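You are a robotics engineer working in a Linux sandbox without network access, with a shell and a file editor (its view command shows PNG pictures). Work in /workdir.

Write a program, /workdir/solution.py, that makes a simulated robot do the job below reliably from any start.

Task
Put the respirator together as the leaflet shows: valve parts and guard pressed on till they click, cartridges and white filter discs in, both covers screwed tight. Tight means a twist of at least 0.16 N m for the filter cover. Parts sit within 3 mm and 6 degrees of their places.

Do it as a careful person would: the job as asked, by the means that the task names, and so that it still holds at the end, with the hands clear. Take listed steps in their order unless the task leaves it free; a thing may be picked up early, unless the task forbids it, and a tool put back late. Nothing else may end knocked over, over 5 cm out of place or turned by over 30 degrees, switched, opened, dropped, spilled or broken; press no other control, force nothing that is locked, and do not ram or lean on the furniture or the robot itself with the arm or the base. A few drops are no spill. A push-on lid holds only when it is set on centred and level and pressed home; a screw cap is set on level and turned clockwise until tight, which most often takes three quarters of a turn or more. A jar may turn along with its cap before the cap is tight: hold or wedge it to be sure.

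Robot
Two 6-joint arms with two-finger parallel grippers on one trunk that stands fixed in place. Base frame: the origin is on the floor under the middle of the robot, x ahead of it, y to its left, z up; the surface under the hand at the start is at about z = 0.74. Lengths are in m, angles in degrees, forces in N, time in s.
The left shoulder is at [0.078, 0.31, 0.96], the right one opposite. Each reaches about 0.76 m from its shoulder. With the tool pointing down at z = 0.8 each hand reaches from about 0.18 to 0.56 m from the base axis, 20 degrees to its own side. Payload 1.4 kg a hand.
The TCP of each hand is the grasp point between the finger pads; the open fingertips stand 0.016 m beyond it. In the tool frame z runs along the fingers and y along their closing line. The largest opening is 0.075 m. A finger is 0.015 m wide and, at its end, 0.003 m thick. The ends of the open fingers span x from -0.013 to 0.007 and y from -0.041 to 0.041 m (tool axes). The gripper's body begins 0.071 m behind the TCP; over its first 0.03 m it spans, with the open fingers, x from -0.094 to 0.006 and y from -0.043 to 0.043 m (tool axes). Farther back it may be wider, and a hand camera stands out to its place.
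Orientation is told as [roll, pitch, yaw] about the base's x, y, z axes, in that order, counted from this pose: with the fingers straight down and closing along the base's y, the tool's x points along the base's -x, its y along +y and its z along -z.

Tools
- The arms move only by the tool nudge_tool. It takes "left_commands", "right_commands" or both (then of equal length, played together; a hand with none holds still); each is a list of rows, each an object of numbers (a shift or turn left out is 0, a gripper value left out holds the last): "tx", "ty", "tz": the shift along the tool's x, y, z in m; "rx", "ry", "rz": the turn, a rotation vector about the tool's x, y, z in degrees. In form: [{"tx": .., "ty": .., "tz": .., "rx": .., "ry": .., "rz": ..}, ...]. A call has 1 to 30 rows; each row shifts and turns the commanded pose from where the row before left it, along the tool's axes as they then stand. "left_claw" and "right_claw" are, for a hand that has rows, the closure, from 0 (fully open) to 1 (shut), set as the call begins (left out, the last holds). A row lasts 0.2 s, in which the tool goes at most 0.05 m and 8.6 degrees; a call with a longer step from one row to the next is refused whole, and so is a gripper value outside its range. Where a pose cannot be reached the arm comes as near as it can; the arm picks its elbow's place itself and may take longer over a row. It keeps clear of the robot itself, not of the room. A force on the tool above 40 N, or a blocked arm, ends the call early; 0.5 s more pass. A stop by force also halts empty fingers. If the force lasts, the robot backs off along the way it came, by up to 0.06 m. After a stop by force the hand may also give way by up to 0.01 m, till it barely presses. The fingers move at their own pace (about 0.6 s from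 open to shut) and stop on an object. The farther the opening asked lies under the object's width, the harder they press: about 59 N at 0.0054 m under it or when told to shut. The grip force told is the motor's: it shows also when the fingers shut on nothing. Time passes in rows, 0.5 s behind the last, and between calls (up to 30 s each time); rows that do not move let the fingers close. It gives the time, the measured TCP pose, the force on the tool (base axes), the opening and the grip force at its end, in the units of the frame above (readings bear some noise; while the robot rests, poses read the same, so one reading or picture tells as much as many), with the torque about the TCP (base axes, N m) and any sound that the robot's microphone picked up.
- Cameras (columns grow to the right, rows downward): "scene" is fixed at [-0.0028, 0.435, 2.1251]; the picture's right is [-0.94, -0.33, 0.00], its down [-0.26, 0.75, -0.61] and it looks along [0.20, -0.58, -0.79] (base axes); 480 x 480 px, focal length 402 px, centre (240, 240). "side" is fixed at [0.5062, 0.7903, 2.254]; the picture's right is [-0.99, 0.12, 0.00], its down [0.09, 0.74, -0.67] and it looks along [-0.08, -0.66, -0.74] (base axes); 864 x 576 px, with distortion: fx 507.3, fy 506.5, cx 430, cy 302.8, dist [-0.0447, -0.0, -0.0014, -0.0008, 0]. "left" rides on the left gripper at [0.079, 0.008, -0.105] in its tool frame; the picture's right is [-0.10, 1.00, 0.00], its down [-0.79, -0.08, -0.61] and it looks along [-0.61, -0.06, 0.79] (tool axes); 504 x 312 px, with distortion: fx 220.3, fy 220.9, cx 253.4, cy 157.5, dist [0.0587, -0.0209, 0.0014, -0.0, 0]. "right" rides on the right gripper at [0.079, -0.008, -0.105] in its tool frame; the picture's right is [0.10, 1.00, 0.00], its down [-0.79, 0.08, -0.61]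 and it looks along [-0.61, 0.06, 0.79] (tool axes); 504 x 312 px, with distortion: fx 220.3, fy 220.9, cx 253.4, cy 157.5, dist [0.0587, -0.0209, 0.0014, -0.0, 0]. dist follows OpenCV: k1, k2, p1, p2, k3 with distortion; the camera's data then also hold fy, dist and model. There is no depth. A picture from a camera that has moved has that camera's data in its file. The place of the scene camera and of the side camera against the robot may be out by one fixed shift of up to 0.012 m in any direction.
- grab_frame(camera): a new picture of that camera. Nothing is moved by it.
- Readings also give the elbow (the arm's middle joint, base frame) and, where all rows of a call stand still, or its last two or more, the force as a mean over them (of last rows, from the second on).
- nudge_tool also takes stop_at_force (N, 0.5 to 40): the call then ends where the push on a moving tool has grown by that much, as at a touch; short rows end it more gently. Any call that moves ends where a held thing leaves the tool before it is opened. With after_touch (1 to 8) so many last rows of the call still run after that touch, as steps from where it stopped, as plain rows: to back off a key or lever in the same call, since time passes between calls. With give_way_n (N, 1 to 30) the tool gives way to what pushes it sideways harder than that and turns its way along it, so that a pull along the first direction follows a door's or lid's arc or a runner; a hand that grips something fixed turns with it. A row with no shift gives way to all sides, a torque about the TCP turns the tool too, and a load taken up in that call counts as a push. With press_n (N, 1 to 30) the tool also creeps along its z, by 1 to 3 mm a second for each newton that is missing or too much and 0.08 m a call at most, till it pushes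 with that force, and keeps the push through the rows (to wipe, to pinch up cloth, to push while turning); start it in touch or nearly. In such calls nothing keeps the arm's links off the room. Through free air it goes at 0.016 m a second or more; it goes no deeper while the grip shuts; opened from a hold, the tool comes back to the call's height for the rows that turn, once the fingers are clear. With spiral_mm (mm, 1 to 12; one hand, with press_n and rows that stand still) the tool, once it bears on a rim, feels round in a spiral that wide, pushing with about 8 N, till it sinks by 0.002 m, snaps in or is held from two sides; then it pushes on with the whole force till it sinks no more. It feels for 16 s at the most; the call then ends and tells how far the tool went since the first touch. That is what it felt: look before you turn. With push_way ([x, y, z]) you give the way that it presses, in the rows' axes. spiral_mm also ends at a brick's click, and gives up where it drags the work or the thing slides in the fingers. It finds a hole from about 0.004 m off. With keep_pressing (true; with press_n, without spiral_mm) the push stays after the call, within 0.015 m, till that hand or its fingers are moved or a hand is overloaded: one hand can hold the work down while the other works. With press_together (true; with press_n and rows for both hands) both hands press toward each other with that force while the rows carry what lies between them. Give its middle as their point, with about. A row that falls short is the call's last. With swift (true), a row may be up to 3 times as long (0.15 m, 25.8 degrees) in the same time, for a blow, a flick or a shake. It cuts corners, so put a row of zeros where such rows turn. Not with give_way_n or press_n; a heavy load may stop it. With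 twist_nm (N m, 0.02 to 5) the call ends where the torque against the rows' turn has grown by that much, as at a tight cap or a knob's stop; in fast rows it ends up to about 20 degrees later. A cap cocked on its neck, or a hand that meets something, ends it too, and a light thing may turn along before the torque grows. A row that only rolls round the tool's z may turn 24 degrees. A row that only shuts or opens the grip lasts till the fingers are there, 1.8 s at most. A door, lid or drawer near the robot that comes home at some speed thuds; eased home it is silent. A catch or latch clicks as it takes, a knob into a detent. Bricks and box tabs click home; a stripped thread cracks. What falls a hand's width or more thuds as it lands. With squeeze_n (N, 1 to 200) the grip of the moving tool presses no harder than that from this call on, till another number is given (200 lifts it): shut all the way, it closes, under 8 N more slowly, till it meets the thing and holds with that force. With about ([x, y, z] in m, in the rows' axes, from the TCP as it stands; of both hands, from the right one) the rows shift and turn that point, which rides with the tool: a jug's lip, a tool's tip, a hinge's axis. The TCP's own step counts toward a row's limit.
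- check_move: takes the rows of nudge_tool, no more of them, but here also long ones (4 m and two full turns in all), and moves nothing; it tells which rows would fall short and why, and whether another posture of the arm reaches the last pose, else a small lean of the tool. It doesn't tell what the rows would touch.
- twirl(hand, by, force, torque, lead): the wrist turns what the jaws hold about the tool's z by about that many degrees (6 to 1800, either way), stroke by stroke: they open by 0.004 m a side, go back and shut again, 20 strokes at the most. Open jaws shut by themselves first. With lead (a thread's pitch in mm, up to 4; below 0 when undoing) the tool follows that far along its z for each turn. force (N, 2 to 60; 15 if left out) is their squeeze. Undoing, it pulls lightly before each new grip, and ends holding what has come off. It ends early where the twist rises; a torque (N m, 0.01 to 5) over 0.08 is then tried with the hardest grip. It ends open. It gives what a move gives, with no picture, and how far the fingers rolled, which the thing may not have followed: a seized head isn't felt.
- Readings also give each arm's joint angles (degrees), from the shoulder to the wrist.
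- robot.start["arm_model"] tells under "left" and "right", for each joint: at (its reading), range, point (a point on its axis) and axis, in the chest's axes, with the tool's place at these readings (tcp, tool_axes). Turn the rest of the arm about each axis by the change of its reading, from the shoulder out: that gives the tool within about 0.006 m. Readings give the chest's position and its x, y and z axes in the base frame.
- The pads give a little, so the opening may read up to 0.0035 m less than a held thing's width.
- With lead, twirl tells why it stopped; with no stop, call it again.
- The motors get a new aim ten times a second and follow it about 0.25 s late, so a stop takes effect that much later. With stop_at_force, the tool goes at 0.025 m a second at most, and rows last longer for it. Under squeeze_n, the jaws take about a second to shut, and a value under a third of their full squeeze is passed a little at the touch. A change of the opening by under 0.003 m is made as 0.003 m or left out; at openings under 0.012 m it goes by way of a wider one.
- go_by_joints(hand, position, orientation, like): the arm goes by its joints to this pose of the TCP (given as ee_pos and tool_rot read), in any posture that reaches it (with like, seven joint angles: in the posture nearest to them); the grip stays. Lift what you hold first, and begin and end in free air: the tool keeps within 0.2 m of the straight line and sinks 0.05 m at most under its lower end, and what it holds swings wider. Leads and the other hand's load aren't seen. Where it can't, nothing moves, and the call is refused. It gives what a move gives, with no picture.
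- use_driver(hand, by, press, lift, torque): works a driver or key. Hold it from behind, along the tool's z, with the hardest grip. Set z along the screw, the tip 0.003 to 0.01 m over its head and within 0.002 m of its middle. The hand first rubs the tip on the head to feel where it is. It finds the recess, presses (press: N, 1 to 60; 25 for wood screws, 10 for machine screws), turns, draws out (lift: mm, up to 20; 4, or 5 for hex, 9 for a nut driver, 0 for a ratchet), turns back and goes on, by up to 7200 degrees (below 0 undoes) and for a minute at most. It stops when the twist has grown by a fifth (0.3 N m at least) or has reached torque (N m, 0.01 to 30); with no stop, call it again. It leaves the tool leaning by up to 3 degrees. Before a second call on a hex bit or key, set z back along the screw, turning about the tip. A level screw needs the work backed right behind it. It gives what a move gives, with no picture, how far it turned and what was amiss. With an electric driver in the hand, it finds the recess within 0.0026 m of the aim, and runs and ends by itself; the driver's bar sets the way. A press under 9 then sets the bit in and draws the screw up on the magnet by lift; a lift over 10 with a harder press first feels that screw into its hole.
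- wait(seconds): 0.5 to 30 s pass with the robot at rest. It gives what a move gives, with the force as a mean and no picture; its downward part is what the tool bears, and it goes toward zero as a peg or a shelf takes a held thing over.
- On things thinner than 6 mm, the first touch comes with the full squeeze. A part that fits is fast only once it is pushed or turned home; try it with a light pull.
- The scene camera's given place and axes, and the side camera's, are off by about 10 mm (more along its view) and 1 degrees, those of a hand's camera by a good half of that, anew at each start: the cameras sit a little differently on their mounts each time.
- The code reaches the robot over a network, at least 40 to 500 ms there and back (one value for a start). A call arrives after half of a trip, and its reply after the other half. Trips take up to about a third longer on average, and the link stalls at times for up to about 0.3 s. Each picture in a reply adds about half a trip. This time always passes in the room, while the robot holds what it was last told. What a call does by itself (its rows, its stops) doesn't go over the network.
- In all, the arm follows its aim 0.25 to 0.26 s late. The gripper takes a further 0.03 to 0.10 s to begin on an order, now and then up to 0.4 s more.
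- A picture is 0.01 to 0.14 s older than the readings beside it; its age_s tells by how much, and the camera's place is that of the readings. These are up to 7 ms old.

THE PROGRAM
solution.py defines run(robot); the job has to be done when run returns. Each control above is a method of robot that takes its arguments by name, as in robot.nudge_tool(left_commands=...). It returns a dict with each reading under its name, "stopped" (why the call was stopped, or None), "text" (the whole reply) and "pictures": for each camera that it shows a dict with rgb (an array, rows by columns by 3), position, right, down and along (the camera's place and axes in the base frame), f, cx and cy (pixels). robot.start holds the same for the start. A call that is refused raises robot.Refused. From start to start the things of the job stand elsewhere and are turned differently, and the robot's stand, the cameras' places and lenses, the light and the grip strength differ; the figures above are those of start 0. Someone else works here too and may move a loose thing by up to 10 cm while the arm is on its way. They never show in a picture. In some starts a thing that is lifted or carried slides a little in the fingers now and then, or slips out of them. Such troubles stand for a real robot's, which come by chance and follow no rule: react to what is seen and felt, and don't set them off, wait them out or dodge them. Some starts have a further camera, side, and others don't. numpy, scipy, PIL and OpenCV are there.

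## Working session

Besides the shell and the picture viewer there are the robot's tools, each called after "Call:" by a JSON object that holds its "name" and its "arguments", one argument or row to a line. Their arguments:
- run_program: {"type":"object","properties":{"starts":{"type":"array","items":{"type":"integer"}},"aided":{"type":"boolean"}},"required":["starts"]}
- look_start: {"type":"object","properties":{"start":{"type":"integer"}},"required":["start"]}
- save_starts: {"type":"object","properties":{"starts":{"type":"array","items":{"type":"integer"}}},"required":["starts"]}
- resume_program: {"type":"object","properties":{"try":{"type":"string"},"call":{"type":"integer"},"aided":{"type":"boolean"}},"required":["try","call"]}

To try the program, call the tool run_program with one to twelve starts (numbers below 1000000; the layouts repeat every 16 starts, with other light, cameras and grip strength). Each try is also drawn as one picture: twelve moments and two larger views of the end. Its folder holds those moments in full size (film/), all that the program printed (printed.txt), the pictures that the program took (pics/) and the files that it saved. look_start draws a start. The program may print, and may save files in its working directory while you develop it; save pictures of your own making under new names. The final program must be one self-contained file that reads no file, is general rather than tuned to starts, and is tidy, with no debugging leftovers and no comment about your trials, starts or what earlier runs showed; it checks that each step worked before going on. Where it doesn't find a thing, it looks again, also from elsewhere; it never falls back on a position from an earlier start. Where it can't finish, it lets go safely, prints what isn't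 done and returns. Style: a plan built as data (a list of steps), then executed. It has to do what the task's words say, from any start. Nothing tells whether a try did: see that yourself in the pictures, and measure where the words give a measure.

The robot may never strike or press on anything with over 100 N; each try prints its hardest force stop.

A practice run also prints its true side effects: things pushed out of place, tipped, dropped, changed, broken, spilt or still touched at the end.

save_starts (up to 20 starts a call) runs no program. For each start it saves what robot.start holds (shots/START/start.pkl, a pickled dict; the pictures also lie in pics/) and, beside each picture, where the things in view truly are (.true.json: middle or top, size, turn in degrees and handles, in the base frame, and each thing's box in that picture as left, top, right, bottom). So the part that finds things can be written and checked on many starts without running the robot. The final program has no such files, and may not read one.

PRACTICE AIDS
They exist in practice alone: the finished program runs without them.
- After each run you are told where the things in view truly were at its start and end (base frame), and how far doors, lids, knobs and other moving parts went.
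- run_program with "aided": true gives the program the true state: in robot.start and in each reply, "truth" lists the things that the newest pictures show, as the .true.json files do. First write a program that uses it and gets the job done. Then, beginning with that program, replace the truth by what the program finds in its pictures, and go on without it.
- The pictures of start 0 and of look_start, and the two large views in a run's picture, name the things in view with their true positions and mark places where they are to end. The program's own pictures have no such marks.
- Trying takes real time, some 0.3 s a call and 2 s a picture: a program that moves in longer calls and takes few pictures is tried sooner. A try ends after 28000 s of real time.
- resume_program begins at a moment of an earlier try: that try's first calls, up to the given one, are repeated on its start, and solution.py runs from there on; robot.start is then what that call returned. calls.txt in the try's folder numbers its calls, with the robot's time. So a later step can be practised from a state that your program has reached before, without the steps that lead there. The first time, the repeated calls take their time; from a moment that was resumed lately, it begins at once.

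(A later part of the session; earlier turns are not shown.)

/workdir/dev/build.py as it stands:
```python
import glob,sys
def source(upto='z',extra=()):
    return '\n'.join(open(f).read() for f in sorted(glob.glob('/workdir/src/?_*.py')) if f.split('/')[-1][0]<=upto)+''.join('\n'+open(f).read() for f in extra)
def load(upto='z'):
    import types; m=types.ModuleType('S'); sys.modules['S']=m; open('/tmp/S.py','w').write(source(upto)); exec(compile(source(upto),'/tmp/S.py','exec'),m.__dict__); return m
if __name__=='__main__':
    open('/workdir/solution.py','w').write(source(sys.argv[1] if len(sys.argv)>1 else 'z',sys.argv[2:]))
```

```bash
cd /workdir/dev; cat t68.py t38.py replay.py wh4.py | cut -c1-260
```

```text
from t38 import *
def true_white(D,site,lo,hi):
    ps=[]
    for d in D:
        f=[t for t in d['truth'] if 'facep' in t['name']]
        if lo<=d['n']<=hi and f and f[0]['tilt']<1:
            for t in d['truth']:
                p=rot(-UP*f[0]['yaw']*DEG)@(np.array(t['centre'])-f[0]['centre'])-SITES[site]
                if 'white filter' in t['name'] and norm(p[:2])<0.01: ps.append(p[:2]*1000)
    return np.mean(ps,0) if ps else np.full(2,np.nan)
if __name__=='__main__':
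  ims=[]
  for run,lo in (('047_start56',1037),('047_start58',1247),('047_start57',1007)):
    D=pickle.load(open(f'/tmp/cov_{run}.pkl','rb')); sel=[d for d in D if d['n']>=lo][:12]
    for d in sel:
        v=view_of(d); P=plane(d); g=np.arange(-36,36.1,0.33)*MM; X=np.dstack([*np.meshgrid(g,-g),np.zeros((len(g),len(g)))]); c=len(g)//2
        im=np.clip(sample(v.rgb,v.project(P(X)),cv2.INTER_CUBIC),0,255).astype(np.uint8)[...,::-1].copy()
        for a in np.arange(0,360,5)*DEG: cv2.circle(im,(int(round(c+3*28.2*np.cos(a))),int(round(c+3*28.2*np.sin(a)))),0,(0,0,255),-1)
        cv2.putText(im,'%d %s %s'%(d['n'],d['who'][:6],d['site'][:3]),(2,12),0,0.42,(255,255,255)); cv2.putText(im,str(np.round(true_white(D,d['site'],d['n'],d['n']+120),1)),(2,212),0,0.42,(0,255,255)); ims.append(im)
  cv2.imwrite('/tmp/a.jpg',np.vstack([np.hstack(ims[i:i+6]) for i in range(0,len(ims),6)]))
import sys; sys.path.insert(0,'/workdir/dev')
import build,pickle,types; S=build.load('z'); from S import *
def view_of(d):
    v=View.__new__(View); v.rgb=d['rgb'].astype(np.float32); v.focal,v.centre,v.dist,v.blind=d['focal'],d['centre'],d['dist'],d['blind']; return v
def plane(d,z=96.7):
    rel=Pose(*d['rel']); return Pose(rel(UP*(z*MM-d['z'])),Pose(*d['face']).R)
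if __name__=='__main__':
    D=pickle.load(open(f'/tmp/cov_{sys.argv[1]}.pkl','rb')); ims=[]
    for d in D:
        if d['site']=='first cup' and d['n'] in map(int,sys.argv[2:]):
            v=view_of(d); P=plane(d); g=np.arange(-34,34.1,0.25)*MM; X=np.dstack([*np.meshgrid(g,-g),np.zeros((len(g),len(g)))])
            im=np.clip(sample(v.rgb,v.project(P(X)),cv2.INTER_CUBIC),0,255).astype(np.uint8)[...,::-1].copy()
            for a in np.arange(0,360,5)*DEG: cv2.circle(im,(int(round(136+4*28.2*np.cos(a))),int(round(136+4*28.2*np.sin(a)))),0,(0,0,255),-1)
            cv2.putText(im,'%d z%.1f'%(d['n'],d['z']*1000),(2,12),0,0.45,(255,255,255)); ims.append(im)
    while len(ims)%5: ims.append(0*ims[0])
    cv2.imwrite('/tmp/a.png',np.vstack([np.hstack(ims[i:i+5]) for i in range(0,len(ims),5)]))
"""replay.py run [upto] : re-runs the estimator on a logged try with the present sources; writes /tmp/rp_<run>.txt and .pkl"""
import sys,os,pickle,io; sys.path.insert(0,'/workdir/dev')
import build; S=build.load('z')
src=open('/workdir/dev/hooks.py').read(); src=src[:src.index('_watch=watch')].replace("LOG=open('log.txt','w')","")
exec(src,S.__dict__); H=open('/workdir/dev/hooks.py').read(); exec(H[H.index('def dump_state'):H.index('swap=dict')],S.__dict__); S.note=lambda *a:None; from S import *
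def replay(run,upto=10**9,each=None,out=None,since='first'):
    L=pickle.load(open(f'/workdir/runs/{run}/log.pkl','rb')); OPS,ground=pickle.load(open(f'/workdir/runs/{run}/ops.pkl','rb'))
    class R:
        start=L[0][2]; i=1; seen=[]; n=0
        def next(s):
            name,kw,r=L[s.i]; s.i+=1; s.n+='refused' not in r
            if r.get('truth'): s.seen=r['truth']
            return name,r
        def grab_frame(s,camera):
            name,r=s.next(); assert name=='grab_frame'; p=r['pictures'][camera]
            return {'pictures':{camera:{**p,'rgb':cv2.imdecode(np.frombuffer(p['rgb'],np.uint8),1)[...,::-1]}}}
        def any(s): return s.cur
        def wait(s,seconds):
            if L[s.i][0]=='wait': s.cur=s.next()[1]
            return getattr(s,'cur',s.start)
    rb=R(); sc=Scene(rb); sc.ground=ground; rec=[]; fresh={}
    if run>='031' and (st:=pickle.load(open(f'/workdir/runs/{run}/states.pkl','rb'))[since])['ground'] is not None:
        while since!='first' and rb.n<since:
            nm,r=rb.next()
            if 'time' in r: rb.cur=r; sc.call('any')
        load_state(sc,st)
    OPS=[o for o in OPS if o[1]>rb.i or since=='first']
    def obj(x):
        if isinstance(x,tuple) and x and isinstance(x[0],str) and x[0][0]=='@':
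            return {'@part':lambda:sc.parts[x[1]],'@tool':lambda:sc.arms[x[1]].tool,'@arm':lambda:sc.arms[x[1]],'@scene':lambda:sc,'@belief':lambda:sc.belief,'@pose':lambda:Pose(x[1],x[2])}[x[0]]()
        return x
    for name,at,a,k,state,held,who,line in OPS:
        if sum('refused' not in x[2] for x in L[1:at])>=upto+(each is not None): break
        while rb.i<at:
            nm,r=rb.next()
            if 'time' in r: rb.cur=r; sc.call('any')
        if rb.n>upto: break
        a=[obj(x) for x in a]
        for p,st in zip(sc.parts,state):
            was=p.firm; p.site=st[0]; p.firm=st[2] if len(st)>2 else bool(p.site and p.kind!='cover' and fresh.get(p,0)<=0)
            if run<'031' and p.kind=='white' and p.site and not getattr(p,'pinned',0) and who not in('leave_on','let_go'):
                p.pinned=1; p.restart(Pose([*p.local.t[:2],0.0935]),doubt((0.7,0.7,0.2),0.2) if not os.environ.get('FIRMW') else doubt(0,0),sc.face)
            if os.environ.get('FIRMW') and getattr(p,'pinned',0) and p.site: p.firm=True
        if run<'031' and os.environ.get('CALM') and who=='lower_in' and name=='loosen' and (h:=next(x.held for x in sc.arms.values() if x.held)).against(sc.face)[0].t[2]>{'cover':.082,'white':.097,'cartridge':.08,'guard':.06}.get(h.kind,0): continue
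        for h,x in held.items(): sc.arms[h].held=obj(x)
        if name=='restart': fresh[a[0]]=2
        if name=='watch':
            SHARES.clear(); bad=''
            try: S.watch(*a,**k)
            except Trouble as e: bad=' !!'
            for p in fresh: fresh[p]-=1
            txt='#%d %s %s '%(rb.n,who,a[1].hand[0])+' | '.join(describe(sc,p)+' s'+','.join(SHARES.get(p,[])) for p in a[2:]+[q for q in sc.parts if q not in a[2:] and (q is a[1].held or who=='leave_on' and q.site and not q.firm)])+bad
            if out: print(txt,file=out,flush=True)
            if each: each(sc,who,a[1],a[2:]+[q for q in sc.parts if q not in a[2:] and (q is a[1].held or who=='leave_on' and q.site and not q.firm)],bad)
        else:
            getattr(a[0],name)(*a[1:],**k)
            if name=='look' and out: print('#%d search'%rb.n,' '.join('%s%d/%d'%(p.kind[:2],p.seen,p.missed) for p in sc.parts if not p.site),file=out,flush=True)
    while rb.n<upto<10**9 and rb.i<len(L):
        nm,r=rb.next()
        if 'time' in r: rb.cur=r; sc.call('any')
    return sc
def true_rel(sc,part):
    t=truth_of(sc,part); tf=truth_of(sc,sc.face)
    if t and tf: return rot(-UP*tf['yaw']*DEG)@(np.array(t['centre'])-tf['centre'])+[0,0,0.039-HEIGHT[part.kind]/2]
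def biases(run,upto=10**9):
    rows=[]
    def each(sc,who,arm,parts,bad):
        for p in parts:
            if p is not sc.face and p.parent is not None and (tr:=true_rel(sc,p)) is not None and tr[2]<0.105 and tr[2]>0.045:
                rel=p.against(sc.face)[0]; d=sc.face.pose.R@(rel(UP*HEIGHT[p.kind]/2)-UP*HEIGHT[p.kind]/2-tr); b=arm.bearing(p.pose.t)
                if truth_of(sc,sc.face)['tilt']==0: rows.append((p.kind,'held' if p is arm.held else 'on',arm.hand,rot(-UP*b)@d*1000,np.mean(sc.view.found.get(p,np.nan)),np.mean(sc.view.found.get(sc.face,np.nan))))
    replay(run,upto,each,open('/tmp/rp_%s.txt'%run,'w')); pickle.dump(rows,open('/tmp/rp_%s.pkl'%run,'wb')); return rows
def table(rows):
    for key in dict.fromkeys(r[:3] for r in rows):
        x=[r for r in rows if r[:3]==key]; d=np.array([r[3] for r in x]); print('%-9s %-4s %-5s n%3d  out/side/z'%(*key,len(x)),f1(d.mean(0)),'sd',f1(d.std(0)),'share min %.2f face %.2f'%(np.nanmin([r[4] for r in x]+[1]),np.nanmin([r[5] for r in x]+[1])))
if __name__=='__main__':
    table(biases(sys.argv[1],int(sys.argv[2]) if len(sys.argv)>2 else 10**9))
"""wh4.py runs : moments at which a white disc shifted on its cartridge"""
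import pickle,sys,re,numpy as np
for d in sys.argv[1:]:
    L=pickle.load(open(f'/workdir/runs/{d}/log.pkl','rb')); n=0; last={}; ev=[]; print('==',d); lf=None
    who={int(m[1]):m[2] for m in re.finditer(r'^#(\d+) (\S+)',open(f'/workdir/runs/{d}/log.txt').read(),re.M)}
    for name,kw,r in L[1:]:
        n+='refused' not in r
        if name=='wait': continue
        if name!='grab_frame':
            rows=[v for k,v in kw.items() if k.endswith('commands')]; c=[v for k,v in kw.items() if k.endswith('claw')]
            ev.append('j' if name=='go_by_joints' else 'c' if name=='check_move' else (' open ' if c[0]<.9 else ' shut%d '%kw.get('squeeze_n',0)) if c else ' N%d '%len(rows[0])); continue
        T=r.get('truth') or []; f=[t for t in T if 'facep' in t['name']]
        if not f: continue
        f=f[0]; a=np.radians(f['yaw']); R=np.array([[np.cos(a),np.sin(a)],[-np.sin(a),np.cos(a)]]); s=''; fc=np.array(f['centre'])*1000
        for t in T:
            if 'white filter' in t['name'] and abs(t['centre'][2]-f['centre'][2]-0.056)<0.003 and f['tilt']<2:
                p=R@(np.array(t['centre'][:2])-f['centre'][:2])*1000; k=int(p[0]<0); p=p-[48*(1-2*k),10.3]; y=(t['yaw']-f['yaw'])%360
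                if k not in last: last[k]=(p,y)
                if np.linalg.norm(p-last[k][0])>1.5: s+=' w%d (%.1f %.1f)->(%.1f %.1f) turn %d'%(k,*last[k][0],*p,(y-last[k][1]+180)%360-180); last[k]=(p,y)
        cov=[round((t['centre'][2]-f['centre'][2])*1000+39-16.5,1) for t in T if 'cover' in t['name'] and np.linalg.norm(np.array(t['centre'][:2])-f['centre'][:2])<.06]
        if s: print(n,who.get(n),''.join(ev)[-30:],'|',s,'face moved',np.round(fc-lf[0]).astype(int),'tilt',lf[1],f['tilt'],'covers',cov)
        ev=[]; lf=(fc,f['tilt'])
```

```bash
cd /workdir/dev; export OMP_NUM_THREADS=1; python3 wh4.py $(cd ../runs; ls -d 047_* ) 2>&1 | cut -c1-200
```

```text
== 047_start50
1166 leave_on:1784 j open  |  w0 (-0.1 0.9)->(-4.4 0.1) turn -8 face moved [0 0 0] tilt 0 0 covers []
1215 lower_in:1709 jjjj |  w0 (-4.4 0.1)->(-1.6 -0.7) turn 1 face moved [0 0 0] tilt 0 0 covers []
1293 lower_in:1709 jjjj |  w1 (-1.6 1.8)->(0.6 2.2) turn 0 face moved [ 0 -1  0] tilt 0 0 covers [77.5]
1404 lower_in:1709 jj |  w0 (-1.6 -0.7)->(-0.5 0.8) turn 0 face moved [ 0 -1  1] tilt 0 1 covers [74.5, 74.5]
1414 catch_thread:1761  shut7  |  w0 (-0.5 0.8)->(-1.6 -0.7) turn -1 face moved [0 1 0] tilt 1 0 covers [75.5, 74.5]
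1557 come_round:1570 jjjjjj |  w0 (-1.6 -0.7)->(-0.1 -1.4) turn 0 face moved [0 0 0] tilt 0 0 covers [70.5, 74.5]
== 047_start53
== 047_start56
1029 lower_in:1709 jj |  w0 (0.2 -0.1)->(-2.6 1.5) turn -2 w1 (-0.7 1.1)->(-2.4 2.5) turn -3 face moved [1 0 0] tilt 0 0 covers [74.5, 77.5]
== 047_start57
722 take_aim:1554 jjjjjj |  w0 (1.2 -0.3)->(0.6 1.9) turn 0 face moved [0 0 0] tilt 0 0 covers []
730 lower_in:1709 jjj |  w0 (0.6 1.9)->(0.2 -0.1) turn 0 face moved [0 0 0] tilt 0 0 covers []
1001 lower_in:1709 jj |  w0 (0.2 -0.1)->(-3.0 -0.4) turn 0 face moved [0 0 0] tilt 0 0 covers [75.5, 75.5]
1114 stroke:1863 t7  N29 j open jjjjjj N24  N6  |  w0 (-3.0 -0.4)->(-2.6 1.5) turn 0 face moved [0 0 0] tilt 0 0 covers [72.5, 74.5]
1234 stroke:1863 j N6 jjj shut2  N6  |  w0 (-2.6 1.5)->(-2.7 -0.5) turn 0 face moved [1 0 0] tilt 0 0 covers [69.5, 74.5]
== 047_start58
1148 catch_thread:1761  shut7  |  w0 (0.3 -0.9)->(-0.8 0.1) turn 1 face moved [0 1 0] tilt 0 0 covers [75.5]
1243 descend:1674 j |  w1 (-0.5 1.9)->(1.8 3.8) turn 0 face moved [-1  0  1] tilt 0 1 covers [74.5, 74.5]
1255 leave_on:1784  N13 j open  |  w1 (1.8 3.8)->(1.5 1.8) turn 0 face moved [0 0 0] tilt 0 0 covers [74.5, 74.5]
1312 stroke:1863 t7  N29 j open jjjjjj N24  N5  |  w1 (1.5 1.8)->(1.9 3.6) turn -1 face moved [0 0 0] tilt 0 0 covers [73.5, 74.5]
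1454 tighten:1923 N29 j N17 j shut2  open jjjjjj |  w1 (1.9 3.6)->(1.8 1.9) turn 1 face moved [-1 -4  0] tilt 0 0 covers [69.5, 74.5]
1513 stroke:1863 t7  N29 j open jjjjjj N24  N5  |  w0 (-0.8 0.1)->(-1.1 -1.5) turn 0 face moved [ 0 -1  0] tilt 0 0 covers [69.5, 73.5]
== 047_start59
1006 leave_on:1784  N13 j open  |  w0 (0.5 -2.1)->(1.6 -0.6) turn 0 face moved [-1  0  0] tilt 0 0 covers [74.5, 74.5]
1196 tighten:1923 N29 j N17 j shut2  open jjjjjj |  w1 (-1.0 0.5)->(0.6 0.1) turn 0 face moved [ 1 -4  0] tilt 0 0 covers [69.5, 74.5]
1230 stroke:1863 jjjjj N7 j shut2  N6  |  w0 (1.6 -0.6)->(0.9 -2.6) turn 0 face moved [-2 -1  0] tilt 0 0 covers [69.5, 74.5]
== 047_start60
1140 leave_on:1784  N13 j open  |  w1 (1.1 0.7)->(-1.0 0.5) turn 0 w0 (1.3 -1.1)->(0.1 0.1) turn 0 face moved [1 0 0] tilt 0 0 covers [74.5, 74.5]
1197 stroke:1863 t7  N29 j open jjjjjj N23  N6  |  w0 (0.1 0.1)->(1.3 -1.1) turn 0 face moved [0 1 0] tilt 0 0 covers [73.5, 74.5]
1228 stroke:1863 7  N29 j open jjjjjjj N24  N6  |  w1 (-1.0 0.5)->(0.5 2.0) turn 0 face moved [0 0 0] tilt 0 0 covers [72.5, 74.5]
1284 come_round:1570 jjjjjjj |  w1 (0.5 2.0)->(-0.1 0.1) turn 0 face moved [1 0 0] tilt 0 0 covers [70.5, 74.5]
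1348 come_round:1570 jjjjjjjjj |  w1 (-0.1 0.1)->(0.7 1.6) turn 0 face moved [0 0 0] tilt 0 0 covers [69.5, 74.5]
1376 search pen  N9  N7 j N30  N30  shut0  |  w0 (1.3 -1.1)->(-3.8 -0.1) turn -1 face moved [-1 -1 -3] tilt 4 0 covers [69.5, 75.5]
1414 come_round:1570 jjjjjjjjj |  w1 (0.7 1.6)->(-1.1 0.5) turn 0 face moved [ 0 -1  0] tilt 0 0 covers [69.5, 75.5]
1605 tighten:1909   open  N9  N8  N30  N1  open  |  w0 (-3.8 -0.1)->(-0.5 0.6) turn -2 face moved [ 30 -52   0] tilt 0 0 covers [69.5, 69.5]
1655 put_down:1615  N6  |  w0 (-0.5 0.6)->(0.2 2.1) turn 1 face moved [  0   0 -36] tilt 1 1 covers [70.5, 68.5]
1666 put_down:1622 jjjjjjj open  N8  |  w1 (-1.1 0.5)->(-1.2 -1.4) turn 4 w0 (0.2 2.1)->(-1.9 1.4) turn 0 face moved [-1  0 -3] tilt 1 0 covers [69.5, 69.5]
== 047_start61
1390 lower_in:1717 jj |  w0 (-1.1 0.5)->(0.9 0.3) turn 0 face moved [-1 -1  1] tilt 0 1 covers [74.5]
1472 lower_in:1709 jj |  w0 (0.9 0.3)->(-0.6 1.1) turn 1 face moved [0 0 0] tilt 0 0 covers [76.5, 74.5]
1626 come_round:1570 jjjjjjj |  w0 (-0.6 1.1)->(-0.4 -0.8) turn -1 face moved [-1  0  0] tilt 0 0 covers [70.5, 74.5]
1639 stroke:1863 ut7  N29 j open jjjjj N24  N5  |  w1 (-1.3 1.2)->(-0.7 -0.6) turn 0 face moved [0 0 0] tilt 0 0 covers [69.5, 74.5]
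1684 tighten:1923 29 j N17 j shut2  open jjjjjjj |  w1 (-0.7 -0.6)->(-0.8 1.0) turn -1 face moved [-1 -4  0] tilt 0 0 covers [69.5, 74.5]
1709 stroke:1863  N6  shut2  N6  |  w0 (-0.4 -0.8)->(-0.3 0.7) turn 1 face moved [0 1 0] tilt 0 0 covers [69.5, 74.5]
1800 stroke:1863 t7  N29 j open jjjjjj N24  N5  |  w1 (-0.8 1.0)->(-2.0 -0.1) turn 1 face moved [0 0 0] tilt 0 0 covers [69.5, 70.5]
== 047_start62
1033 lower_in:1709 jj |  w1 (-1.0 1.2)->(1.2 1.4) turn 0 face moved [ 0 -1  0] tilt 0 0 covers [75.5]
1129 lower_in:1709 jjj |  w1 (1.2 1.4)->(-0.3 -0.0) turn 0 face moved [-1  0  0] tilt 0 0 covers [75.5, 74.5]
== 047_start63
922 lower_in:1709 jjj |  w0 (-1.3 -2.1)->(-0.8 -0.2) turn -1 face moved [0 0 0] tilt 0 0 covers []
1193 leave_on:1784  N13 j open  |  w0 (-0.8 -0.2)->(0.7 -0.8) turn 0 face moved [-1 -1  0] tilt 0 0 covers [74.5, 74.5]
1283 stroke:1863 7  N29 j open jjjjjjj N24  N6  |  w0 (0.7 -0.8)->(-0.4 0.3) turn 1 face moved [0 0 0] tilt 0 0 covers [74.5, 72.5]
1453 take_aim:1554 jjj |  w1 (0.2 0.5)->(1.4 1.3) turn -1 face moved [0 0 0] tilt 0 0 covers [73.5, 69.5]
```

```bash
cd /workdir/dev; cat lg.sh; ./lg.sh 047_start56 1005 1050 210; echo; ./lg.sh 047_start57 975 1020 210
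```

```text
#!/bin/bash
# lg.sh run from to : log lines between call numbers
awk -v a=$2 -v b=$3 '{ if (match($0,/#[0-9]+/)) n=substr($0,RSTART+1,RLENGTH-1)+0; if (n>=a && n<=b) print }' /workdir/runs/$1/log.txt | sed -E 's/face\([^|]*err\([^)]*\) (t[0-9]+ y-?[0-9]+)/f \1/; s/lower_in/li/; s/^ +/ /' | cut -c1-${4:-170}
#1007 li:1700 r f t0 y102 s83 | cove on(-0.1 -0.3 75.1) t0.3 true(0.2 -0.1 74.5) t0 y231 s88 | cove on(-0.1 0.1 101.7) t2.8 true(-0.7 1.1 101.5) t3 y43 s85 F(2 2 -1) w68.8
 trim (0.1 0.0 -4.5) -> (-0.4 0.0 -0.0) 3
#1012 descend:1674 r f t0 y102 s82 | cove on(-0.2 -0.3 75.1) t0.3 true(0.2 -0.1 74.5) t0 y231 s89 | cove on(0.3 -0.7 97.6) t2.5 true(-0.7 1.1 98.5) t2 y43 s85 F(-1 -1 -0) w68.8
 trim (-0.8 -0.1 -5.1) -> (-0.3 -0.0 -0.8) 2
#1016 descend:1674 r f t0 y102 s85 | cove on(-0.2 -0.3 75.1) t0.3 true(0.2 -0.1 74.5) t0 y231 s90 | cove on(0.0 0.3 93.2) t1.8 true(-0.7 1.1 93.5) t2 y43 s86 F(-3 -2 -0) w68.8
 trim (0.2 -0.2 -5.5) -> (-0.7 -0.1 1.0) 2
#1020 descend:1674 r f t0 y102 s85 | cove on(-0.2 -0.3 75.1) t0.4 true(0.2 -0.1 74.5) t0 y231 s89 | cove on(-0.1 0.1 86.0) t1.5 true(-0.7 1.1 85.5) t1 y43 s84 F(3 2 -1) w68.8
 trim (0.1 0.1 -2.3) -> (0.1 0.1 -2.3) 0
#1022 take_aim:1554 r f t0 y102 s89 | cove on(-0.2 -0.3 75.1) t0.4 true(0.2 -0.1 74.5) t0 y231 s87 | cove on(-0.2 0.1 86.0) t1.5 true(-0.7 1.1 86.5) t1 y43 s84 F(3 2 -1) w68.8
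 line_up (0.1 0.1 -7.3) -> (-1.7 0.1 -7.0) 1
#1025 take_aim:1554 r f t0 y102 s89 | cove on(-0.2 -0.3 75.1) t0.4 true(0.2 -0.1 74.5) t0 y231 s85 | cove on(0.7 -1.8 86.0) t1.8 true(-0.1 -1.1 86.5) t2 y43 s84 F(-1 -1 -1) w68.8
 sink (-2.1 0.0 -10.3) -> (0.8 0.0 -0.4) 2
#1029 li:1709 r f t0 y102 s98 | cove on(-0.2 -0.3 75.1) t0.4 true(0.2 -0.1 74.5) t0 y231 s89 | cove on(0.0 0.5 76.7) t0.7 true(0.3 0.9 77.5) t4 y43 s83!,83!,83! F(-3 -2 0) w68.8
 trim (0.5 -0.3 -1.3) -> (0.2 -0.3 -0.9) 2
#1033 descend:1674 r f t0 y102 s96 | cove on(-0.2 -0.3 75.1) t0.4 true(0.2 -0.1 74.5) t0 y231 s86 | cove on(0.5 -0.5 77.0) t4.1 true(0.3 0.9 76.5) t4 y43 s83 F(-3 -1 1) w68.8
 #1034 li F(2.8 1.1 2.1) Tz 0.04 moved(-0.1 -0.0 0.1) yaw -0
 #1035 li F(3.8 2.8 5.5) Tz -0.01 moved(-0.3 -0.2 -0.7) yaw -0
#1037 li:1717 r f t0 y102 s100 | cove on(-0.2 -0.3 75.1) t0.5 true(-0.8 0.1 75.5) t0 y231 s87 | cove on(0.5 -0.6 76.5) t4.3 true(-0.7 1.1 76.5) t4 y43 s84 F(2 1 5) w68.8
>> #1037 catch_thread  t=1112 real=1261
 #1038 catch_thread F(1.4 1.1 4.1) Tz -0.01 moved(-0.0 -0.0 -0.3) yaw -0 w69.2 g9
#1040 catch_thread:1761 r f t0 y102 s100 | cove on(-0.2 -0.3 75.1) t0.5 true(-0.8 0.1 75.5) t0 y231 s84 | cove on(0.4 -0.5 76.3) t3.7 true(-0.7 1.1 76.5) t3 y43 s83 F(1 1 4) w69.2
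 #1041 sweep F(-4.2 -3.7 2.5) Tz 0.07 moved(0.2 1.8 -2.6) yaw -44 w69.2 g8
 #1042 relax F(-2.0 -1.1 -0.3) Tz -0.01 moved(0.6 0.2 1.5) yaw -0
#1045 leave_on:1784 r f t0 y100 s76 | cove on(-0.3 -0.3 75.1) t0.5 true(-0.4 0.6 74.5) t0 y231 s86 | cove on(0.4 0.2 75.7) t0.1 true(0.1 0.2 74.5) t0 y1 s81 F(-0 -1 -0) w74.9
#1048 leave_on:1786 r f t0 y100 s83 | cove on(-0.4 -0.3 75.2) t0.4 true(-0.4 0.6 74.5) t0 y231 s80 | cove on(0.4 0.0 75.6) t0.3 true(0.1 0.2 74.5) t0 y1 s83 F(-1 -1 -2) w74.9
>> #1048 tighten  t=1125 real=1282

#977 li:1700 l f t0 y-78 s79 | cove on(-0.4 0.1 104.8) t2.7 true(-1.9 0.3 105.5) t2 y245 s77 | cove on(0.1 -0.2 74.9) t0.1 true(0.2 -0.1 74.5) t0 y213 s72 F(-2 2 -1) w68.0
 trim (0.2 -0.4 -7.6) -> (-0.5 -0.3 1.1) 2
#981 descend:1674 l f t0 y-78 s79 | cove on(0.4 0.5 96.6) t2.1 true(-0.9 0.1 96.5) t2 y245 s76 | cove on(0.1 -0.2 74.9) t0.1 true(0.2 -0.1 74.5) t0 y213 s73 F(-3 3 -1) w68.0
 trim (-0.7 -0.3 -4.1) -> (-0.9 -0.0 0.0) 3
#986 descend:1674 l f t0 y-78 s71 | cove on(0.4 0.5 92.3) t1.6 true(-0.7 1.1 92.5) t2 y245 s75 | cove on(0.1 -0.3 74.8) t0.2 true(0.2 -0.1 74.5) t0 y213 s72 F(0 -1 0) w68.0
 trim (-0.6 -0.3 -4.6) -> (-1.4 0.3 -1.1) 3
#991 descend:1674 l f t0 y-78 s72 | cove on(1.4 0.6 88.8) t1.5 true(0.3 0.9 88.5) t2 y245 s79 | cove on(0.1 -0.3 74.8) t0.1 true(0.2 -0.1 74.5) t0 y213 s73 F(-3 3 0) w68.0
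 trim (-1.5 0.1 -5.1) -> (-0.7 0.1 -0.4) 1
#994 take_aim:1554 l f t0 y-78 s81 | cove on(0.7 0.2 84.3) t1.1 true(0.1 -0.1 84.5) t1 y245 s80 | cove on(0.1 -0.3 74.8) t0.1 true(0.2 -0.1 74.5) t0 y213 s83 F(-2 2 0) w68.0
 line_up (-0.8 0.1 -5.5) -> (-1.2 0.1 -5.3) 1
#997 take_aim:1554 l f t0 y-78 s79 | cove on(1.0 0.4 83.8) t1.0 true(0.3 0.9 83.5) t1 y245 s81 | cove on(0.1 -0.3 74.8) t0.1 true(0.2 -0.1 74.5) t0 y213 s81 F(-1 1 -0) w68.0
 sink (-1.1 0.1 -8.1) -> (0.7 0.2 0.0) 2
#1001 li:1709 l f t0 y-78 s85 | cove on(0.1 -0.6 76.0) t0.6 true(-1.1 -0.9 75.5) t1 y245 s79 | cove on(0.1 -0.3 74.8) t0.1 true(-1.0 -0.9 75.5) t0 y213 s-,- F(-2 2 1) w68.0
 trim (0.2 0.6 -0.5) -> (0.2 0.6 -0.5) 0
#1003 descend:1674 l f t0 y-78 s84 | cove on(0.2 -0.6 76.0) t0.5 true(-1.1 -0.9 75.5) t1 y245 s80 | cove on(0.1 -0.3 74.8) t0.1 true(-1.0 -0.9 75.5) t0 y213 s-,- F(-2 2 1) w68.0
 #1004 li F(-3.2 2.8 0.4) Tz 0.03 moved(0.0 -0.0 -0.2) yaw 0
 #1005 li F(4.3 -4.4 5.4) Tz 0.02 moved(-0.3 -0.6 -0.2) yaw -0
#1007 li:1717 l f t0 y-78 s83 | cove on(0.5 -0.6 75.5) t0.3 true(-0.1 -1.1 75.5) t0 y245 s77 | cove on(0.1 -0.3 74.7) t0.1 true(-0.0 -1.1 75.5) t0 y213 s-,- F(4 -4 6) w68.0
>> #1007 catch_thread  t=1165 real=1274
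 #1008 catch_thread F(-3.0 3.7 2.7) Tz -0.02 moved(-0.3 -0.1 -0.5) yaw -0 w68.4 g8
#1010 catch_thread:1761 l f t0 y-78 s87 | cove on(0.6 -0.9 75.1) t0.2 true(0.1 -0.1 75.5) t0 y245 s77 | cove on(0.1 -0.3 74.8) t0.1 true(0.2 -0.1 74.5) t0 y213 s-,- F(-4 4 3) w68.4
 #1011 sweep F(3.2 -2.8 3.0) Tz 0.10 moved(0.4 0.4 0.1) yaw -43 w68.8 g8
 #1012 relax F(0.5 -0.6 -0.5) Tz 0.01 moved(-0.1 0.2 0.4) yaw -0
#1015 leave_on:1784 l f t0 y-78 s78 | cove on(-0.0 0.0 75.8) t0.5 true(0.1 -0.1 74.5) t0 y201 s63 | cove on(0.1 -0.3 74.7) t0.1 true(0.2 -0.1 74.5) t0 y213 s90 F(-1 1 -0) w74.9
#1018 leave_on:1786 l f t0 y-78 s91 | cove on(0.1 -0.2 76.4) t0.4 true(0.1 -0.1 74.5) t0 y201 s82 | cove on(0.0 -0.3 74.9) t0.1 true(0.2 -0.1 74.5) t0 y213 s93 F(0 -0 -2) w74.9
>> #1018 tighten  t=1179 real=1293
```

```bash
cd /workdir/dev; grep -E '^(>>|!!)|heard|REFUSED|END' ../runs/047_start60/log.txt | awk -F'#' '{n=$2+0; if (n>1130) print}' | cut -c1-150; ./lg.sh 047_start60 1335 1380 200
```

```text
>> #1132 catch_thread  t=1283 real=1551
>> #1143 tighten  t=1297 real=1574
>> #1148 set_fork  t=1312 real=1585
>> #1162 stroke left lean 12 162 deg, turned 44 fork 76 t=1335 real=1604
>> #1193 stroke left lean 12 162 deg, turned 205 fork 76 t=1370 real=1672
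>> #1224 stroke left lean 12 162 deg, turned 366 fork 76 t=1410 real=1745
>> #1258 stroke left lean 12 162 deg, turned 527 fork 76 t=1454 real=1822
>> #1294 stroke left lean 12 162 deg, turned 689 fork 76 t=1500 real=1903
>> #1329 stroke left lean 12 162 deg, turned 759 fork 76 t=1549 real=1994
>> #1372 tighten  t=1610 real=2095
>> #1379 set_fork  t=1631 real=2111
>> #1395 stroke right lean 12 162 deg, turned 44 fork 76 t=1656 real=2130
>> #1424 stroke right lean 12 162 deg, turned 205 fork 76 t=1690 real=2197
>> #1453 stroke right lean 12 162 deg, turned 366 fork 76 t=1729 real=2264
>> #1482 stroke right lean 12 162 deg, turned 528 fork 76 t=1767 real=2336
>> #1515 stroke right lean 12 162 deg, turned 690 fork 76 t=1810 real=2434
!! #1546 stroke: the fork has lost the cover
!! #1546 tighten: the fork has lost the cover
>> #1546 recover  t=1859 real=2553
>> #1551 tighten  t=1870 real=2563
>> #1555 set_fork  t=1881 real=2571
>> #1571 stroke right lean 0 78 deg, turned 809 fork 76 t=1906 real=2594
!! #1595 stroke: the fork has lost the cover
!! #1595 tighten: the fork has lost the cover
>> #1595 recover  t=1944 real=2684
>> #1600 tighten  t=1955 real=2693
!! #1605 tighten: the filter cover has moved
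>> #1605 recover  t=1969 real=2704
>> #1605 tighten  t=1969 real=2704
>> #1613 take right facepiece lean -2 turn 60 cost 0.5 t=1978 real=2715
>> #1649 put_down (431 -115 847) t=2019 real=2761
!! #1666 tighten: the facepiece had to be moved for the hands to get at the cover
>> #1666 recover  t=2040 real=2802
>> #1666 tighten  t=2040 real=2802
>> #1671 set_fork  t=2054 real=2812
>> #1691 stroke left lean 8 162 deg, turned 886 fork 76 t=2083 real=2835
#1337 take_aim:1554 l cove on(0.3 -0.4 70.1) t0.9 true(-0.2 -0.4 69.5) t0 y56 s92 | cove on(-0.7 -0.7 75.7) t0.5 true(-0.2 0.5 74.5) t0 y337 s78 F(2 -2 1) w75.0
 sink (-1.0 0.4 -7.9) -> (0.9 0.4 -0.4) 3
 trim (0.9 0.4 -5.8) -> (-0.5 0.2 1.0) 1
 trim (-0.5 0.2 -4.4) -> (-1.4 -0.1 0.4) 3
 trim (-1.5 -0.1 -4.9) -> (-0.8 -0.2 -0.7) 2
#1348 come_round:1570 l cove on(0.3 -0.4 70.0) t0.9 true(-0.0 0.4 69.5) t0 y56 s89 | cove on(-0.6 -0.7 75.7) t0.5 true(0.0 -0.4 74.5) t0 y336 s79 F(-1 1 0) w75.0
 #1349 come_round F(1.9 -1.7 1.9) Tz 0.05 moved(0.0 0.0 -0.2) yaw 0 w69.4 g7
 #1352 nudge_tool {'stopped': 'stopped in row 3 (left hand): the torque grew by the amount asked; the commanded pose is now the measured one', 'stopped in row 3 (left hand)': 'the torque grew by the a
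 #1352 sweep F(-7.1 5.5 -2.4) Tz -0.11 moved(0.2 0.4 -0.1) yaw -3 w68.9 g26
 #1353 relax F(-10.0 7.6 -3.3) Tz 0.02 moved(0.0 -0.0 -0.0) yaw -0
 #1354 nudge_tool {'stopped': 'stopped in row 14 (left hand): the torque grew by the amount asked; the commanded pose is now the measured one', 'stopped in row 14 (left hand)': 'the torque grew by the
 #1354 sweep F(1.1 0.0 1.7) Tz 0.02 moved(8.7 0.8 -1.2) yaw -22 w68.9 g27
 #1355 relax F(-5.5 4.2 -1.2) Tz -0.03 moved(0.0 -0.0 -0.0) yaw 0
 #1356 steady F(-1.3 0.8 0.3) Tz 0.03 moved(-0.8 -0.1 -0.4) yaw 0 w69.5 g4
 trim (0.0 0.0 8.0) -> (-0.9 -1.1 -2.0) 3
 trim (-0.9 -1.1 6.0) -> (0.1 -1.0 0.1) 2
 trim (0.1 -1.0 9.1) -> (0.8 -0.2 -0.9) 2
#1366 tighten:1923 l cove on(0.3 -0.4 70.0) t0.9 true(-4.0 0.1 65.5) t4 y56 s88!,88!,87! | cove on(-0.6 -0.7 75.7) t0.5 true(-5.4 0.9 78.5) t6 y20 s50!,50! F(4 -3 -0) w75.0
 #1371 relax F(-4.2 3.2 0.1) Tz -0.04 moved(-0.2 -0.0 -0.4) yaw 0
>> #1372 tighten  t=1610 real=2095
#1376 search r fa238/0
#1379 tighten:1909 r cove on(-0.6 -0.6 75.7) t0.5 true(0.6 0.5 75.5) t0 y16 s87 | cove on(0.1 -0.4 69.1) t0.2 true(0.3 0.3 69.5) t0 y56 s97 F(4 3 1) w74.6
>> #1379 set_fork  t=1631 real=2111
```

```bash
cd /workdir/dev; grep -hE '^!!' ../runs/047_*/log.txt | cut -c1-170; grep -n -B6 -A3 "out of reach" ../runs/047_start57/log.txt | cut -c1-220 | head -40; cat slips.py | head -30
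```

```text
!! #476 put_down: the right arm stopped: stopped in row 16 (right hand): the held thing left the tool; the commanded pose is now the measured one
!! #476 fit: the right arm stopped: stopped in row 16 (right hand): the held thing left the tool; the commanded pose is now the measured one
!! #993 fit: the white filter disc does not sit in its place
!! #1105 fit: the white filter disc does not sit in its place
!! #1169 fit: the white filter disc does not sit in its place
!! #1321 take: the filter cover has moved
!! #1321 fit: the filter cover has moved
!! #164 find: cannot find the cartridge
!! #238 take: the orange valve disc has moved
!! #238 fit: the orange valve disc has moved
!! #940 lower_in: the blue valve disc does not go into its place
!! #940 fit: the blue valve disc does not go into its place
!! #1309 lower_in: the blue valve disc does not go into its place
!! #1309 fit: the blue valve disc does not go into its place
!! #1680 lower_in: the blue valve disc does not go into its place
!! #1680 fit: the blue valve disc does not go into its place
!! #1973 fit: cannot find the cartridge
!! #2271 fit: cannot find the cartridge
!! ABORTED
!! #523 take: the right arm stopped: right hand out of reach, approached as far as the arm can
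!! #523 fit: the right arm stopped: right hand out of reach, approached as far as the arm can
!! #751 take: the left arm stopped: stopped in row 6 (left hand): the held thing left the tool; the commanded pose is now the measured one
!! #751 fit: the left arm stopped: stopped in row 6 (left hand): the held thing left the tool; the commanded pose is now the measured one
!! #754 put_down: the cartridge has slipped out
!! #754 fit: the cartridge has slipped out
!! #802 lower_in: the left arm stopped: stopped in row 8 (left hand): the held thing left the tool; the commanded pose is now the measured one
!! #802 fit: the left arm stopped: stopped in row 8 (left hand): the held thing left the tool; the commanded pose is now the measured one
!! #1546 stroke: the fork has lost the cover
!! #1546 tighten: the fork has lost the cover
!! #1595 stroke: the fork has lost the cover
!! #1595 tighten: the fork has lost the cover
!! #1605 tighten: the filter cover has moved
!! #1666 tighten: the facepiece had to be moved for the hands to get at the cover
!! #738 lower_in: the blue valve disc does not go into its place
!! #738 fit: the blue valve disc does not go into its place
!! #1212 take: the fingers do not get round the white filter disc
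!! #1212 fit: the fingers do not get round the white filter disc
!! #180 take: the orange valve disc has moved
!! #180 fit: the orange valve disc has moved
!! #877 fit: the white filter disc does not sit in its place
270-     #512 relax F(-3.0 -1.4 -0.2) Tz -0.03 moved(0.2 0.1 -0.1) yaw 0
271-#515 leave_on:1784 r face(373 -70 786) t1 y-76 err(-5 9 -1) t0 y-78 s87 | blue on(-0.5 -0.1 54.2) t1.2 true(0.2 -0.1 54.0) t0 s89 F(-2 -1 -0) w23.6
272-#518 leave_on:1786 r face(373 -70 786) t1 y-76 err(-5 9 -1) t0 y-78 s84 | blue on(-0.5 -0.1 54.1) t1.2 true(0.2 -0.1 54.0) t0 s100 F(-0 -0 -2) w23.6
273->> #518 fit put one cartridge in t=602 real=724
274->> #519 take right cartridge lean 8 turn 0 cost 5.7 t=602 real=726
275-#522 take:1587 r cart(246 -277 762) t0 err(2 4 1) t0 s95 F(3 1 1) w71.4
276:   #523 nudge_tool {'right hand out of reach, approached as far as the arm can': "row 2 (row 2: the arm would meet the robot's body; short by 0.03 m and 1.0 degrees)"}
277:!! #523 take: the right arm stopped: right hand out of reach, approached as far as the arm can
278:!! #523 fit: the right arm stopped: right hand out of reach, approached as far as the arm can
279->> #523 recover  t=610 real=730
280-     #526 relax F(-1.2 -0.6 -0.8) Tz -0.03 moved(-0.1 -0.0 -0.0) yaw -0
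281->> #526 fit put one cartridge in t=615 real=733
import sys,pickle,numpy as np; sys.path.insert(0,'/workdir/dev')
import build
exec(build.source('z',[]))
np.set_printoptions(precision=1,suppress=True,linewidth=200)
for run in sys.argv[1:]:
  L=[l for l in pickle.load(open(f'/workdir/runs/{run}/log.pkl','rb')) if 'refused' not in l[2]]
  last=None; prev={}; out=[]
  for n,(name,kw,r) in enumerate(L):
    if 'right_ee_pos' in r:
        last=r
        for h in HANDS:
            if h+'_claw' in kw: prev.pop(h,None); prev[h+'shut']=kw[h+'_claw']==1 and r[h+'_gripper_width']>0.003
    if name=='grab_frame' and r.get('truth') and prev.get((h:=kw['camera'])+'shut'):
        T=read_pose(last,h); c=[t for t in r['truth'] if 'board' not in t['name'] and 'leafl' not in t['name']]
        t=min(c,key=lambda t:norm(t['centre']-T(TIP))) if h not in prev else min([t for t in c if t['name']==prev[h][0]],key=lambda t:norm(t['centre']-T(TIP)),default=None)
        if t is None: continue
        p=T.inv()(np.array(t['centre']))*1000
        if h in prev and norm(p-prev[h][1])>2.6: out.append('%d %s %s'%(n,t['name'].split()[-2][:4]+t['name'].split()[-1][:3],p-prev[h][1]))
        prev[h]=(t['name'],p)
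  print(run,'; '.join(out))
```

```bash
cd /workdir/dev; ./lg.sh 047_start60 1534 1606 190 | grep -v -E "^ (trim|sink|line_up)"; python3 - <<'E'
import pickle,numpy as np
L=[l for l in pickle.load(open('/workdir/runs/047_start60/log.pkl','rb')) if 'refused' not in l[2]]
for n in list(range(1346,1358))+list(range(1534,1548)):
    name,kw,r=L[n]
    if 'left_ee_pos' in r: print(n,name[:5],[k for k in kw if 'claw' in k or 'twist' in k],np.round(np.array(r['left_ee_pos'])*1000),np.round(r['left_tool_rot']),'%.0f'%(r['left_gripper_width']*1000),'|',np.round(np.array(r['right_ee_pos'])*1000),np.round(r['right_tool_rot']),'%.0f'%(r['right_gripper_width']*1000))
    elif r.get('truth'): print(n,[(t['name'][-5:],np.round(np.array(t['centre'])*1000).tolist(),t['yaw'],t['tilt']) for t in r['truth'] if 'cover' in t['name'] or 'facep' in t['name']])
E
```

```text
#1538 come_round:1570 r cove on(-0.5 -0.5 70.7) t0.2 true(0.3 -0.9 69.5) t0 y91 s88 | cove on(0.2 -0.6 69.3) t0.3 true(-0.5 -0.3 69.5) t0 y56 s-,- F(-1 -1 1) w75.0
 #1539 come_round F(-3.1 -1.7 0.6) Tz 0.02 moved(-0.0 -0.0 -1.0) yaw -0 w69.1 g8
 #1542 nudge_tool {'stopped': 'stopped in row 18 (right hand): the torque grew by the amount asked; the commanded pose is now the measured one', 'stopped in row 18 (right hand)': 'the torque
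 #1542 sweep F(0.5 0.9 0.2) Tz -0.06 moved(-9.7 5.1 -0.8) yaw -100 w68.6 g26
 #1543 relax F(-2.1 -0.5 -0.9) Tz 0.02 moved(-0.0 0.0 -0.0) yaw -0
 #1544 nudge_tool {'stopped': 'stopped in row 12 (right hand): the torque grew by the amount asked; the commanded pose is now the measured one', 'stopped in row 12 (right hand)': 'the torque
 #1544 sweep F(-0.3 0.8 0.6) Tz 0.01 moved(-2.4 2.5 -0.2) yaw -19 w68.6 g27
 #1545 relax F(-1.4 -0.7 0.0) Tz 0.00 moved(-0.1 0.3 -0.0) yaw 0
 #1546 steady F(0.8 -0.2 -0.6) Tz -0.03 moved(-1.4 0.6 -1.2) yaw 0 w0.0 g0
!! #1546 stroke: the fork has lost the cover
!! #1546 tighten: the fork has lost the cover
>> #1546 recover  t=1859 real=2553
>> #1551 tighten  t=1870 real=2563
#1555 tighten:1909 r cove on(-0.5 -0.5 70.8) t0.2 true(-0.4 0.7 69.5) t0 y7 s90 | cove on(0.3 -0.5 69.4) t0.3 true(-0.4 0.6 69.5) t0 y56 s95 F(-6 -3 -2) w75.0
>> #1555 set_fork  t=1881 real=2571
#1560 set_fork:1838 l cove on(0.3 -0.5 69.4) t0.4 true(-0.4 0.6 69.5) t0 y56 s98 | cove on(-0.5 -0.5 69.9) t0.2 true(-0.4 0.7 69.5) t0 y7 s88 F(1 1 2) w75.0
#1565 set_fork:1838 l cove on(0.3 -0.5 69.4) t0.4 true(-0.4 0.6 69.5) t0 y56 s54!,71 | cove on(-0.5 -0.5 69.8) t0.2 true(-0.4 0.7 69.5) t0 y7 s76 F(-0 1 1) w75.0
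#1568 set_fork:1838 l cove on(0.3 -0.5 69.4) t0.4 true(-0.4 0.6 69.5) t0 y56 s76 | cove on(-0.5 -0.5 69.8) t0.2 true(-0.4 0.7 69.5) t0 y7 s51!,51! F(-0 1 2) w75.0
 #1571 steady F(-1.1 0.6 -0.1) Tz 0.02 moved(-0.6 0.5 -1.1) yaw 0 w68.4 g6
>> #1571 stroke right lean 0 78 deg, turned 809 fork 76 t=1906 real=2594
#1574 stroke:1863 r cove on(-0.5 -0.5 70.0) t0.2 true(-0.4 0.7 69.5) t0 y7 s87 | cove on(0.4 -0.5 69.4) t0.4 true(-0.4 0.6 69.5) t0 y56 s92 F(5 3 1) w75.0
#1577 take_aim:1554 r cove on(-0.5 -0.5 70.2) t0.2 true(-0.4 0.7 69.5) t0 y7 s88 | cove on(0.3 -0.5 69.4) t0.4 true(-0.4 0.6 69.5) t0 y56 s96 F(-3 -1 0) w75.0
#1580 take_aim:1554 r cove on(-0.5 -0.5 70.3) t0.2 true(-0.4 0.7 69.5) t0 y7 s85 | cove on(0.4 -0.5 69.4) t0.4 true(-0.4 0.6 69.5) t0 y56 s93 F(-1 -0 0) w75.0
 REFUSED go_by_joints it found no way there; nothing moved
 REFUSED go_by_joints it found no way there; nothing moved
 REFUSED go_by_joints it found no way there; nothing moved
#1589 come_round:1570 r cove on(-0.5 -0.4 70.3) t0.2 true(-0.4 0.7 69.5) t0 y7 s84 | cove on(0.4 -0.5 69.4) t0.3 true(-0.4 0.6 69.5) t0 y56 s97 F(-3 -2 1) w75.0
 #1590 come_round F(-1.0 -0.8 0.9) Tz 0.00 moved(0.2 0.1 0.0) yaw 0 w69.1 g7
 #1593 sweep F(7.0 2.7 0.4) Tz 0.22 moved(26.8 6.0 1.6) yaw -78 w68.6 g27
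 #1594 relax F(0.7 0.0 -0.6) Tz 0.04 moved(2.4 0.6 0.5) yaw -0
 #1595 steady F(1.6 -0.1 -0.6) Tz 0.03 moved(0.8 -0.8 1.9) yaw 0 w0.6 g0
!! #1595 stroke: the fork has lost the cover
!! #1595 tighten: the fork has lost the cover
>> #1595 recover  t=1944 real=2684
>> #1600 tighten  t=1955 real=2693
#1605 tighten:1909 r cove on(-0.5 -0.4 70.6) t0.2 true(0.1 -1.6 69.5) t0 y6 s95 | cove on(0.4 -0.5 69.4) t0.4 true(96.1 -1.6 69.5) t0 y6 s0!,7!,11! F(-6 -3 -2) w75.0
!! #1605 tighten: the filter cover has moved
>> #1605 recover  t=1969 real=2704
>> #1605 tighten  t=1969 real=2704
1346 go_by [] [454. -19. 854.] [ -0. -14.  42.] 75 | [ 432. -114.  845.] [ -2. -78.  83.] 70
1347 wait [] [454. -19. 854.] [ -0. -14.  42.] 75 | [ 432. -114.  845.] [ -2. -78.  83.] 70
1348 [('piece', [433.0, -63.0, 787.0], -104.0, 0), ('cover', [455.0, -19.0, 834.0], -48.0, 0), ('cover', [431.0, -112.0, 839.0], -128.0, 0)]
1349 nudge ['left_claw'] [454. -19. 854.] [  0. -14.  42.] 69 | [ 433. -114.  845.] [ -2. -78.  84.] 70
1350 nudge ['left_claw'] [453. -20. 853.] [  0. -14.  42.] 69 | [ 433. -114.  845.] [ -2. -78.  84.] 70
1351 nudge ['right_claw'] [453. -20. 853.] [  0. -14.  42.] 69 | [ 435. -115.  845.] [ -5. -78.  86.] 75
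1352 nudge ['twist_nm'] [454. -18. 853.] [ -0. -14.  40.] 69 | [ 427. -111.  845.] [  4. -78.  79.] 75
1353 go_by [] [454. -19. 853.] [ -0. -14.  40.] 69 | [ 427. -111.  845.] [  4. -78.  79.] 75
1354 nudge ['twist_nm'] [463. -18. 852.] [ -2. -15.  18.] 69 | [ 408. -102.  852.] [ 30. -81.  58.] 75
1355 go_by [] [463. -18. 852.] [ -2. -15.  18.] 69 | [ 408. -102.  851.] [ 29. -80.  58.] 75
1356 nudge ['right_claw'] [463. -18. 852.] [ -2. -15.  18.] 69 | [ 407. -103.  851.] [ 30. -80.  58.] 70
1357 nudge ['left_claw'] [464. -18. 852.] [ -2. -15.  19.] 75 | [ 407. -103.  851.] [ 30. -80.  58.] 69
1534 go_by [] [463.  -6. 844.] [  4. -77. -99.] 69 | [ 405. -100.  859.] [ -1. -14. 118.] 75
1535 go_by [] [463.  -6. 844.] [  4. -77. -99.] 69 | [ 405. -100.  857.] [ -1. -14. 118.] 75
1536 go_by [] [463.  -6. 844.] [  4. -77. -99.] 69 | [ 405. -100.  852.] [ -1. -14. 118.] 75
1537 wait [] [463.  -6. 844.] [  4. -77. -99.] 69 | [ 406. -100.  852.] [ -1. -14. 118.] 75
1538 [('piece', [423.0, -57.0, 787.0], -125.0, 0), ('cover', [459.0, -23.0, 834.0], -69.0, 0), ('cover', [403.0, -102.0, 834.0], -34.0, 0)]
1539 nudge ['right_claw'] [463.  -6. 844.] [  4. -77. -99.] 69 | [ 406. -100.  851.] [ -1. -14. 118.] 69
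1540 nudge ['right_claw'] [463.  -6. 844.] [  4. -77. -99.] 69 | [ 406. -100.  851.] [ -1. -14. 118.] 69
1541 nudge ['left_claw'] [462.  -6. 843.] [  3. -76. -98.] 75 | [ 406. -100.  851.] [ -1. -14. 118.] 69
1542 nudge ['twist_nm'] [471.  -6. 843.] [  13.  -75. -106.] 75 | [ 396. -100.  851.] [  2. -13.  17.] 69
1543 go_by [] [471.  -6. 843.] [  13.  -75. -106.] 75 | [ 396. -100.  851.] [  2. -13.  17.] 69
1544 nudge ['twist_nm'] [482.  -7. 847.] [  26.  -74. -117.] 75 | [391. -96. 851.] [  2. -12.  -2.] 69
1545 go_by [] [482.  -7. 847.] [  25.  -74. -117.] 75 | [391. -96. 851.] [  2. -12.  -2.] 69
1546 nudge ['left_claw'] [481.  -6. 845.] [  24.  -74. -116.] 0 | [391. -96. 851.] [  2. -12.  -2.] 69
1547 nudge ['right_claw'] [481.  -6. 845.] [  23.  -74. -115.] 0 | [392. -96. 851.] [  2. -12.  -2.] 75
```

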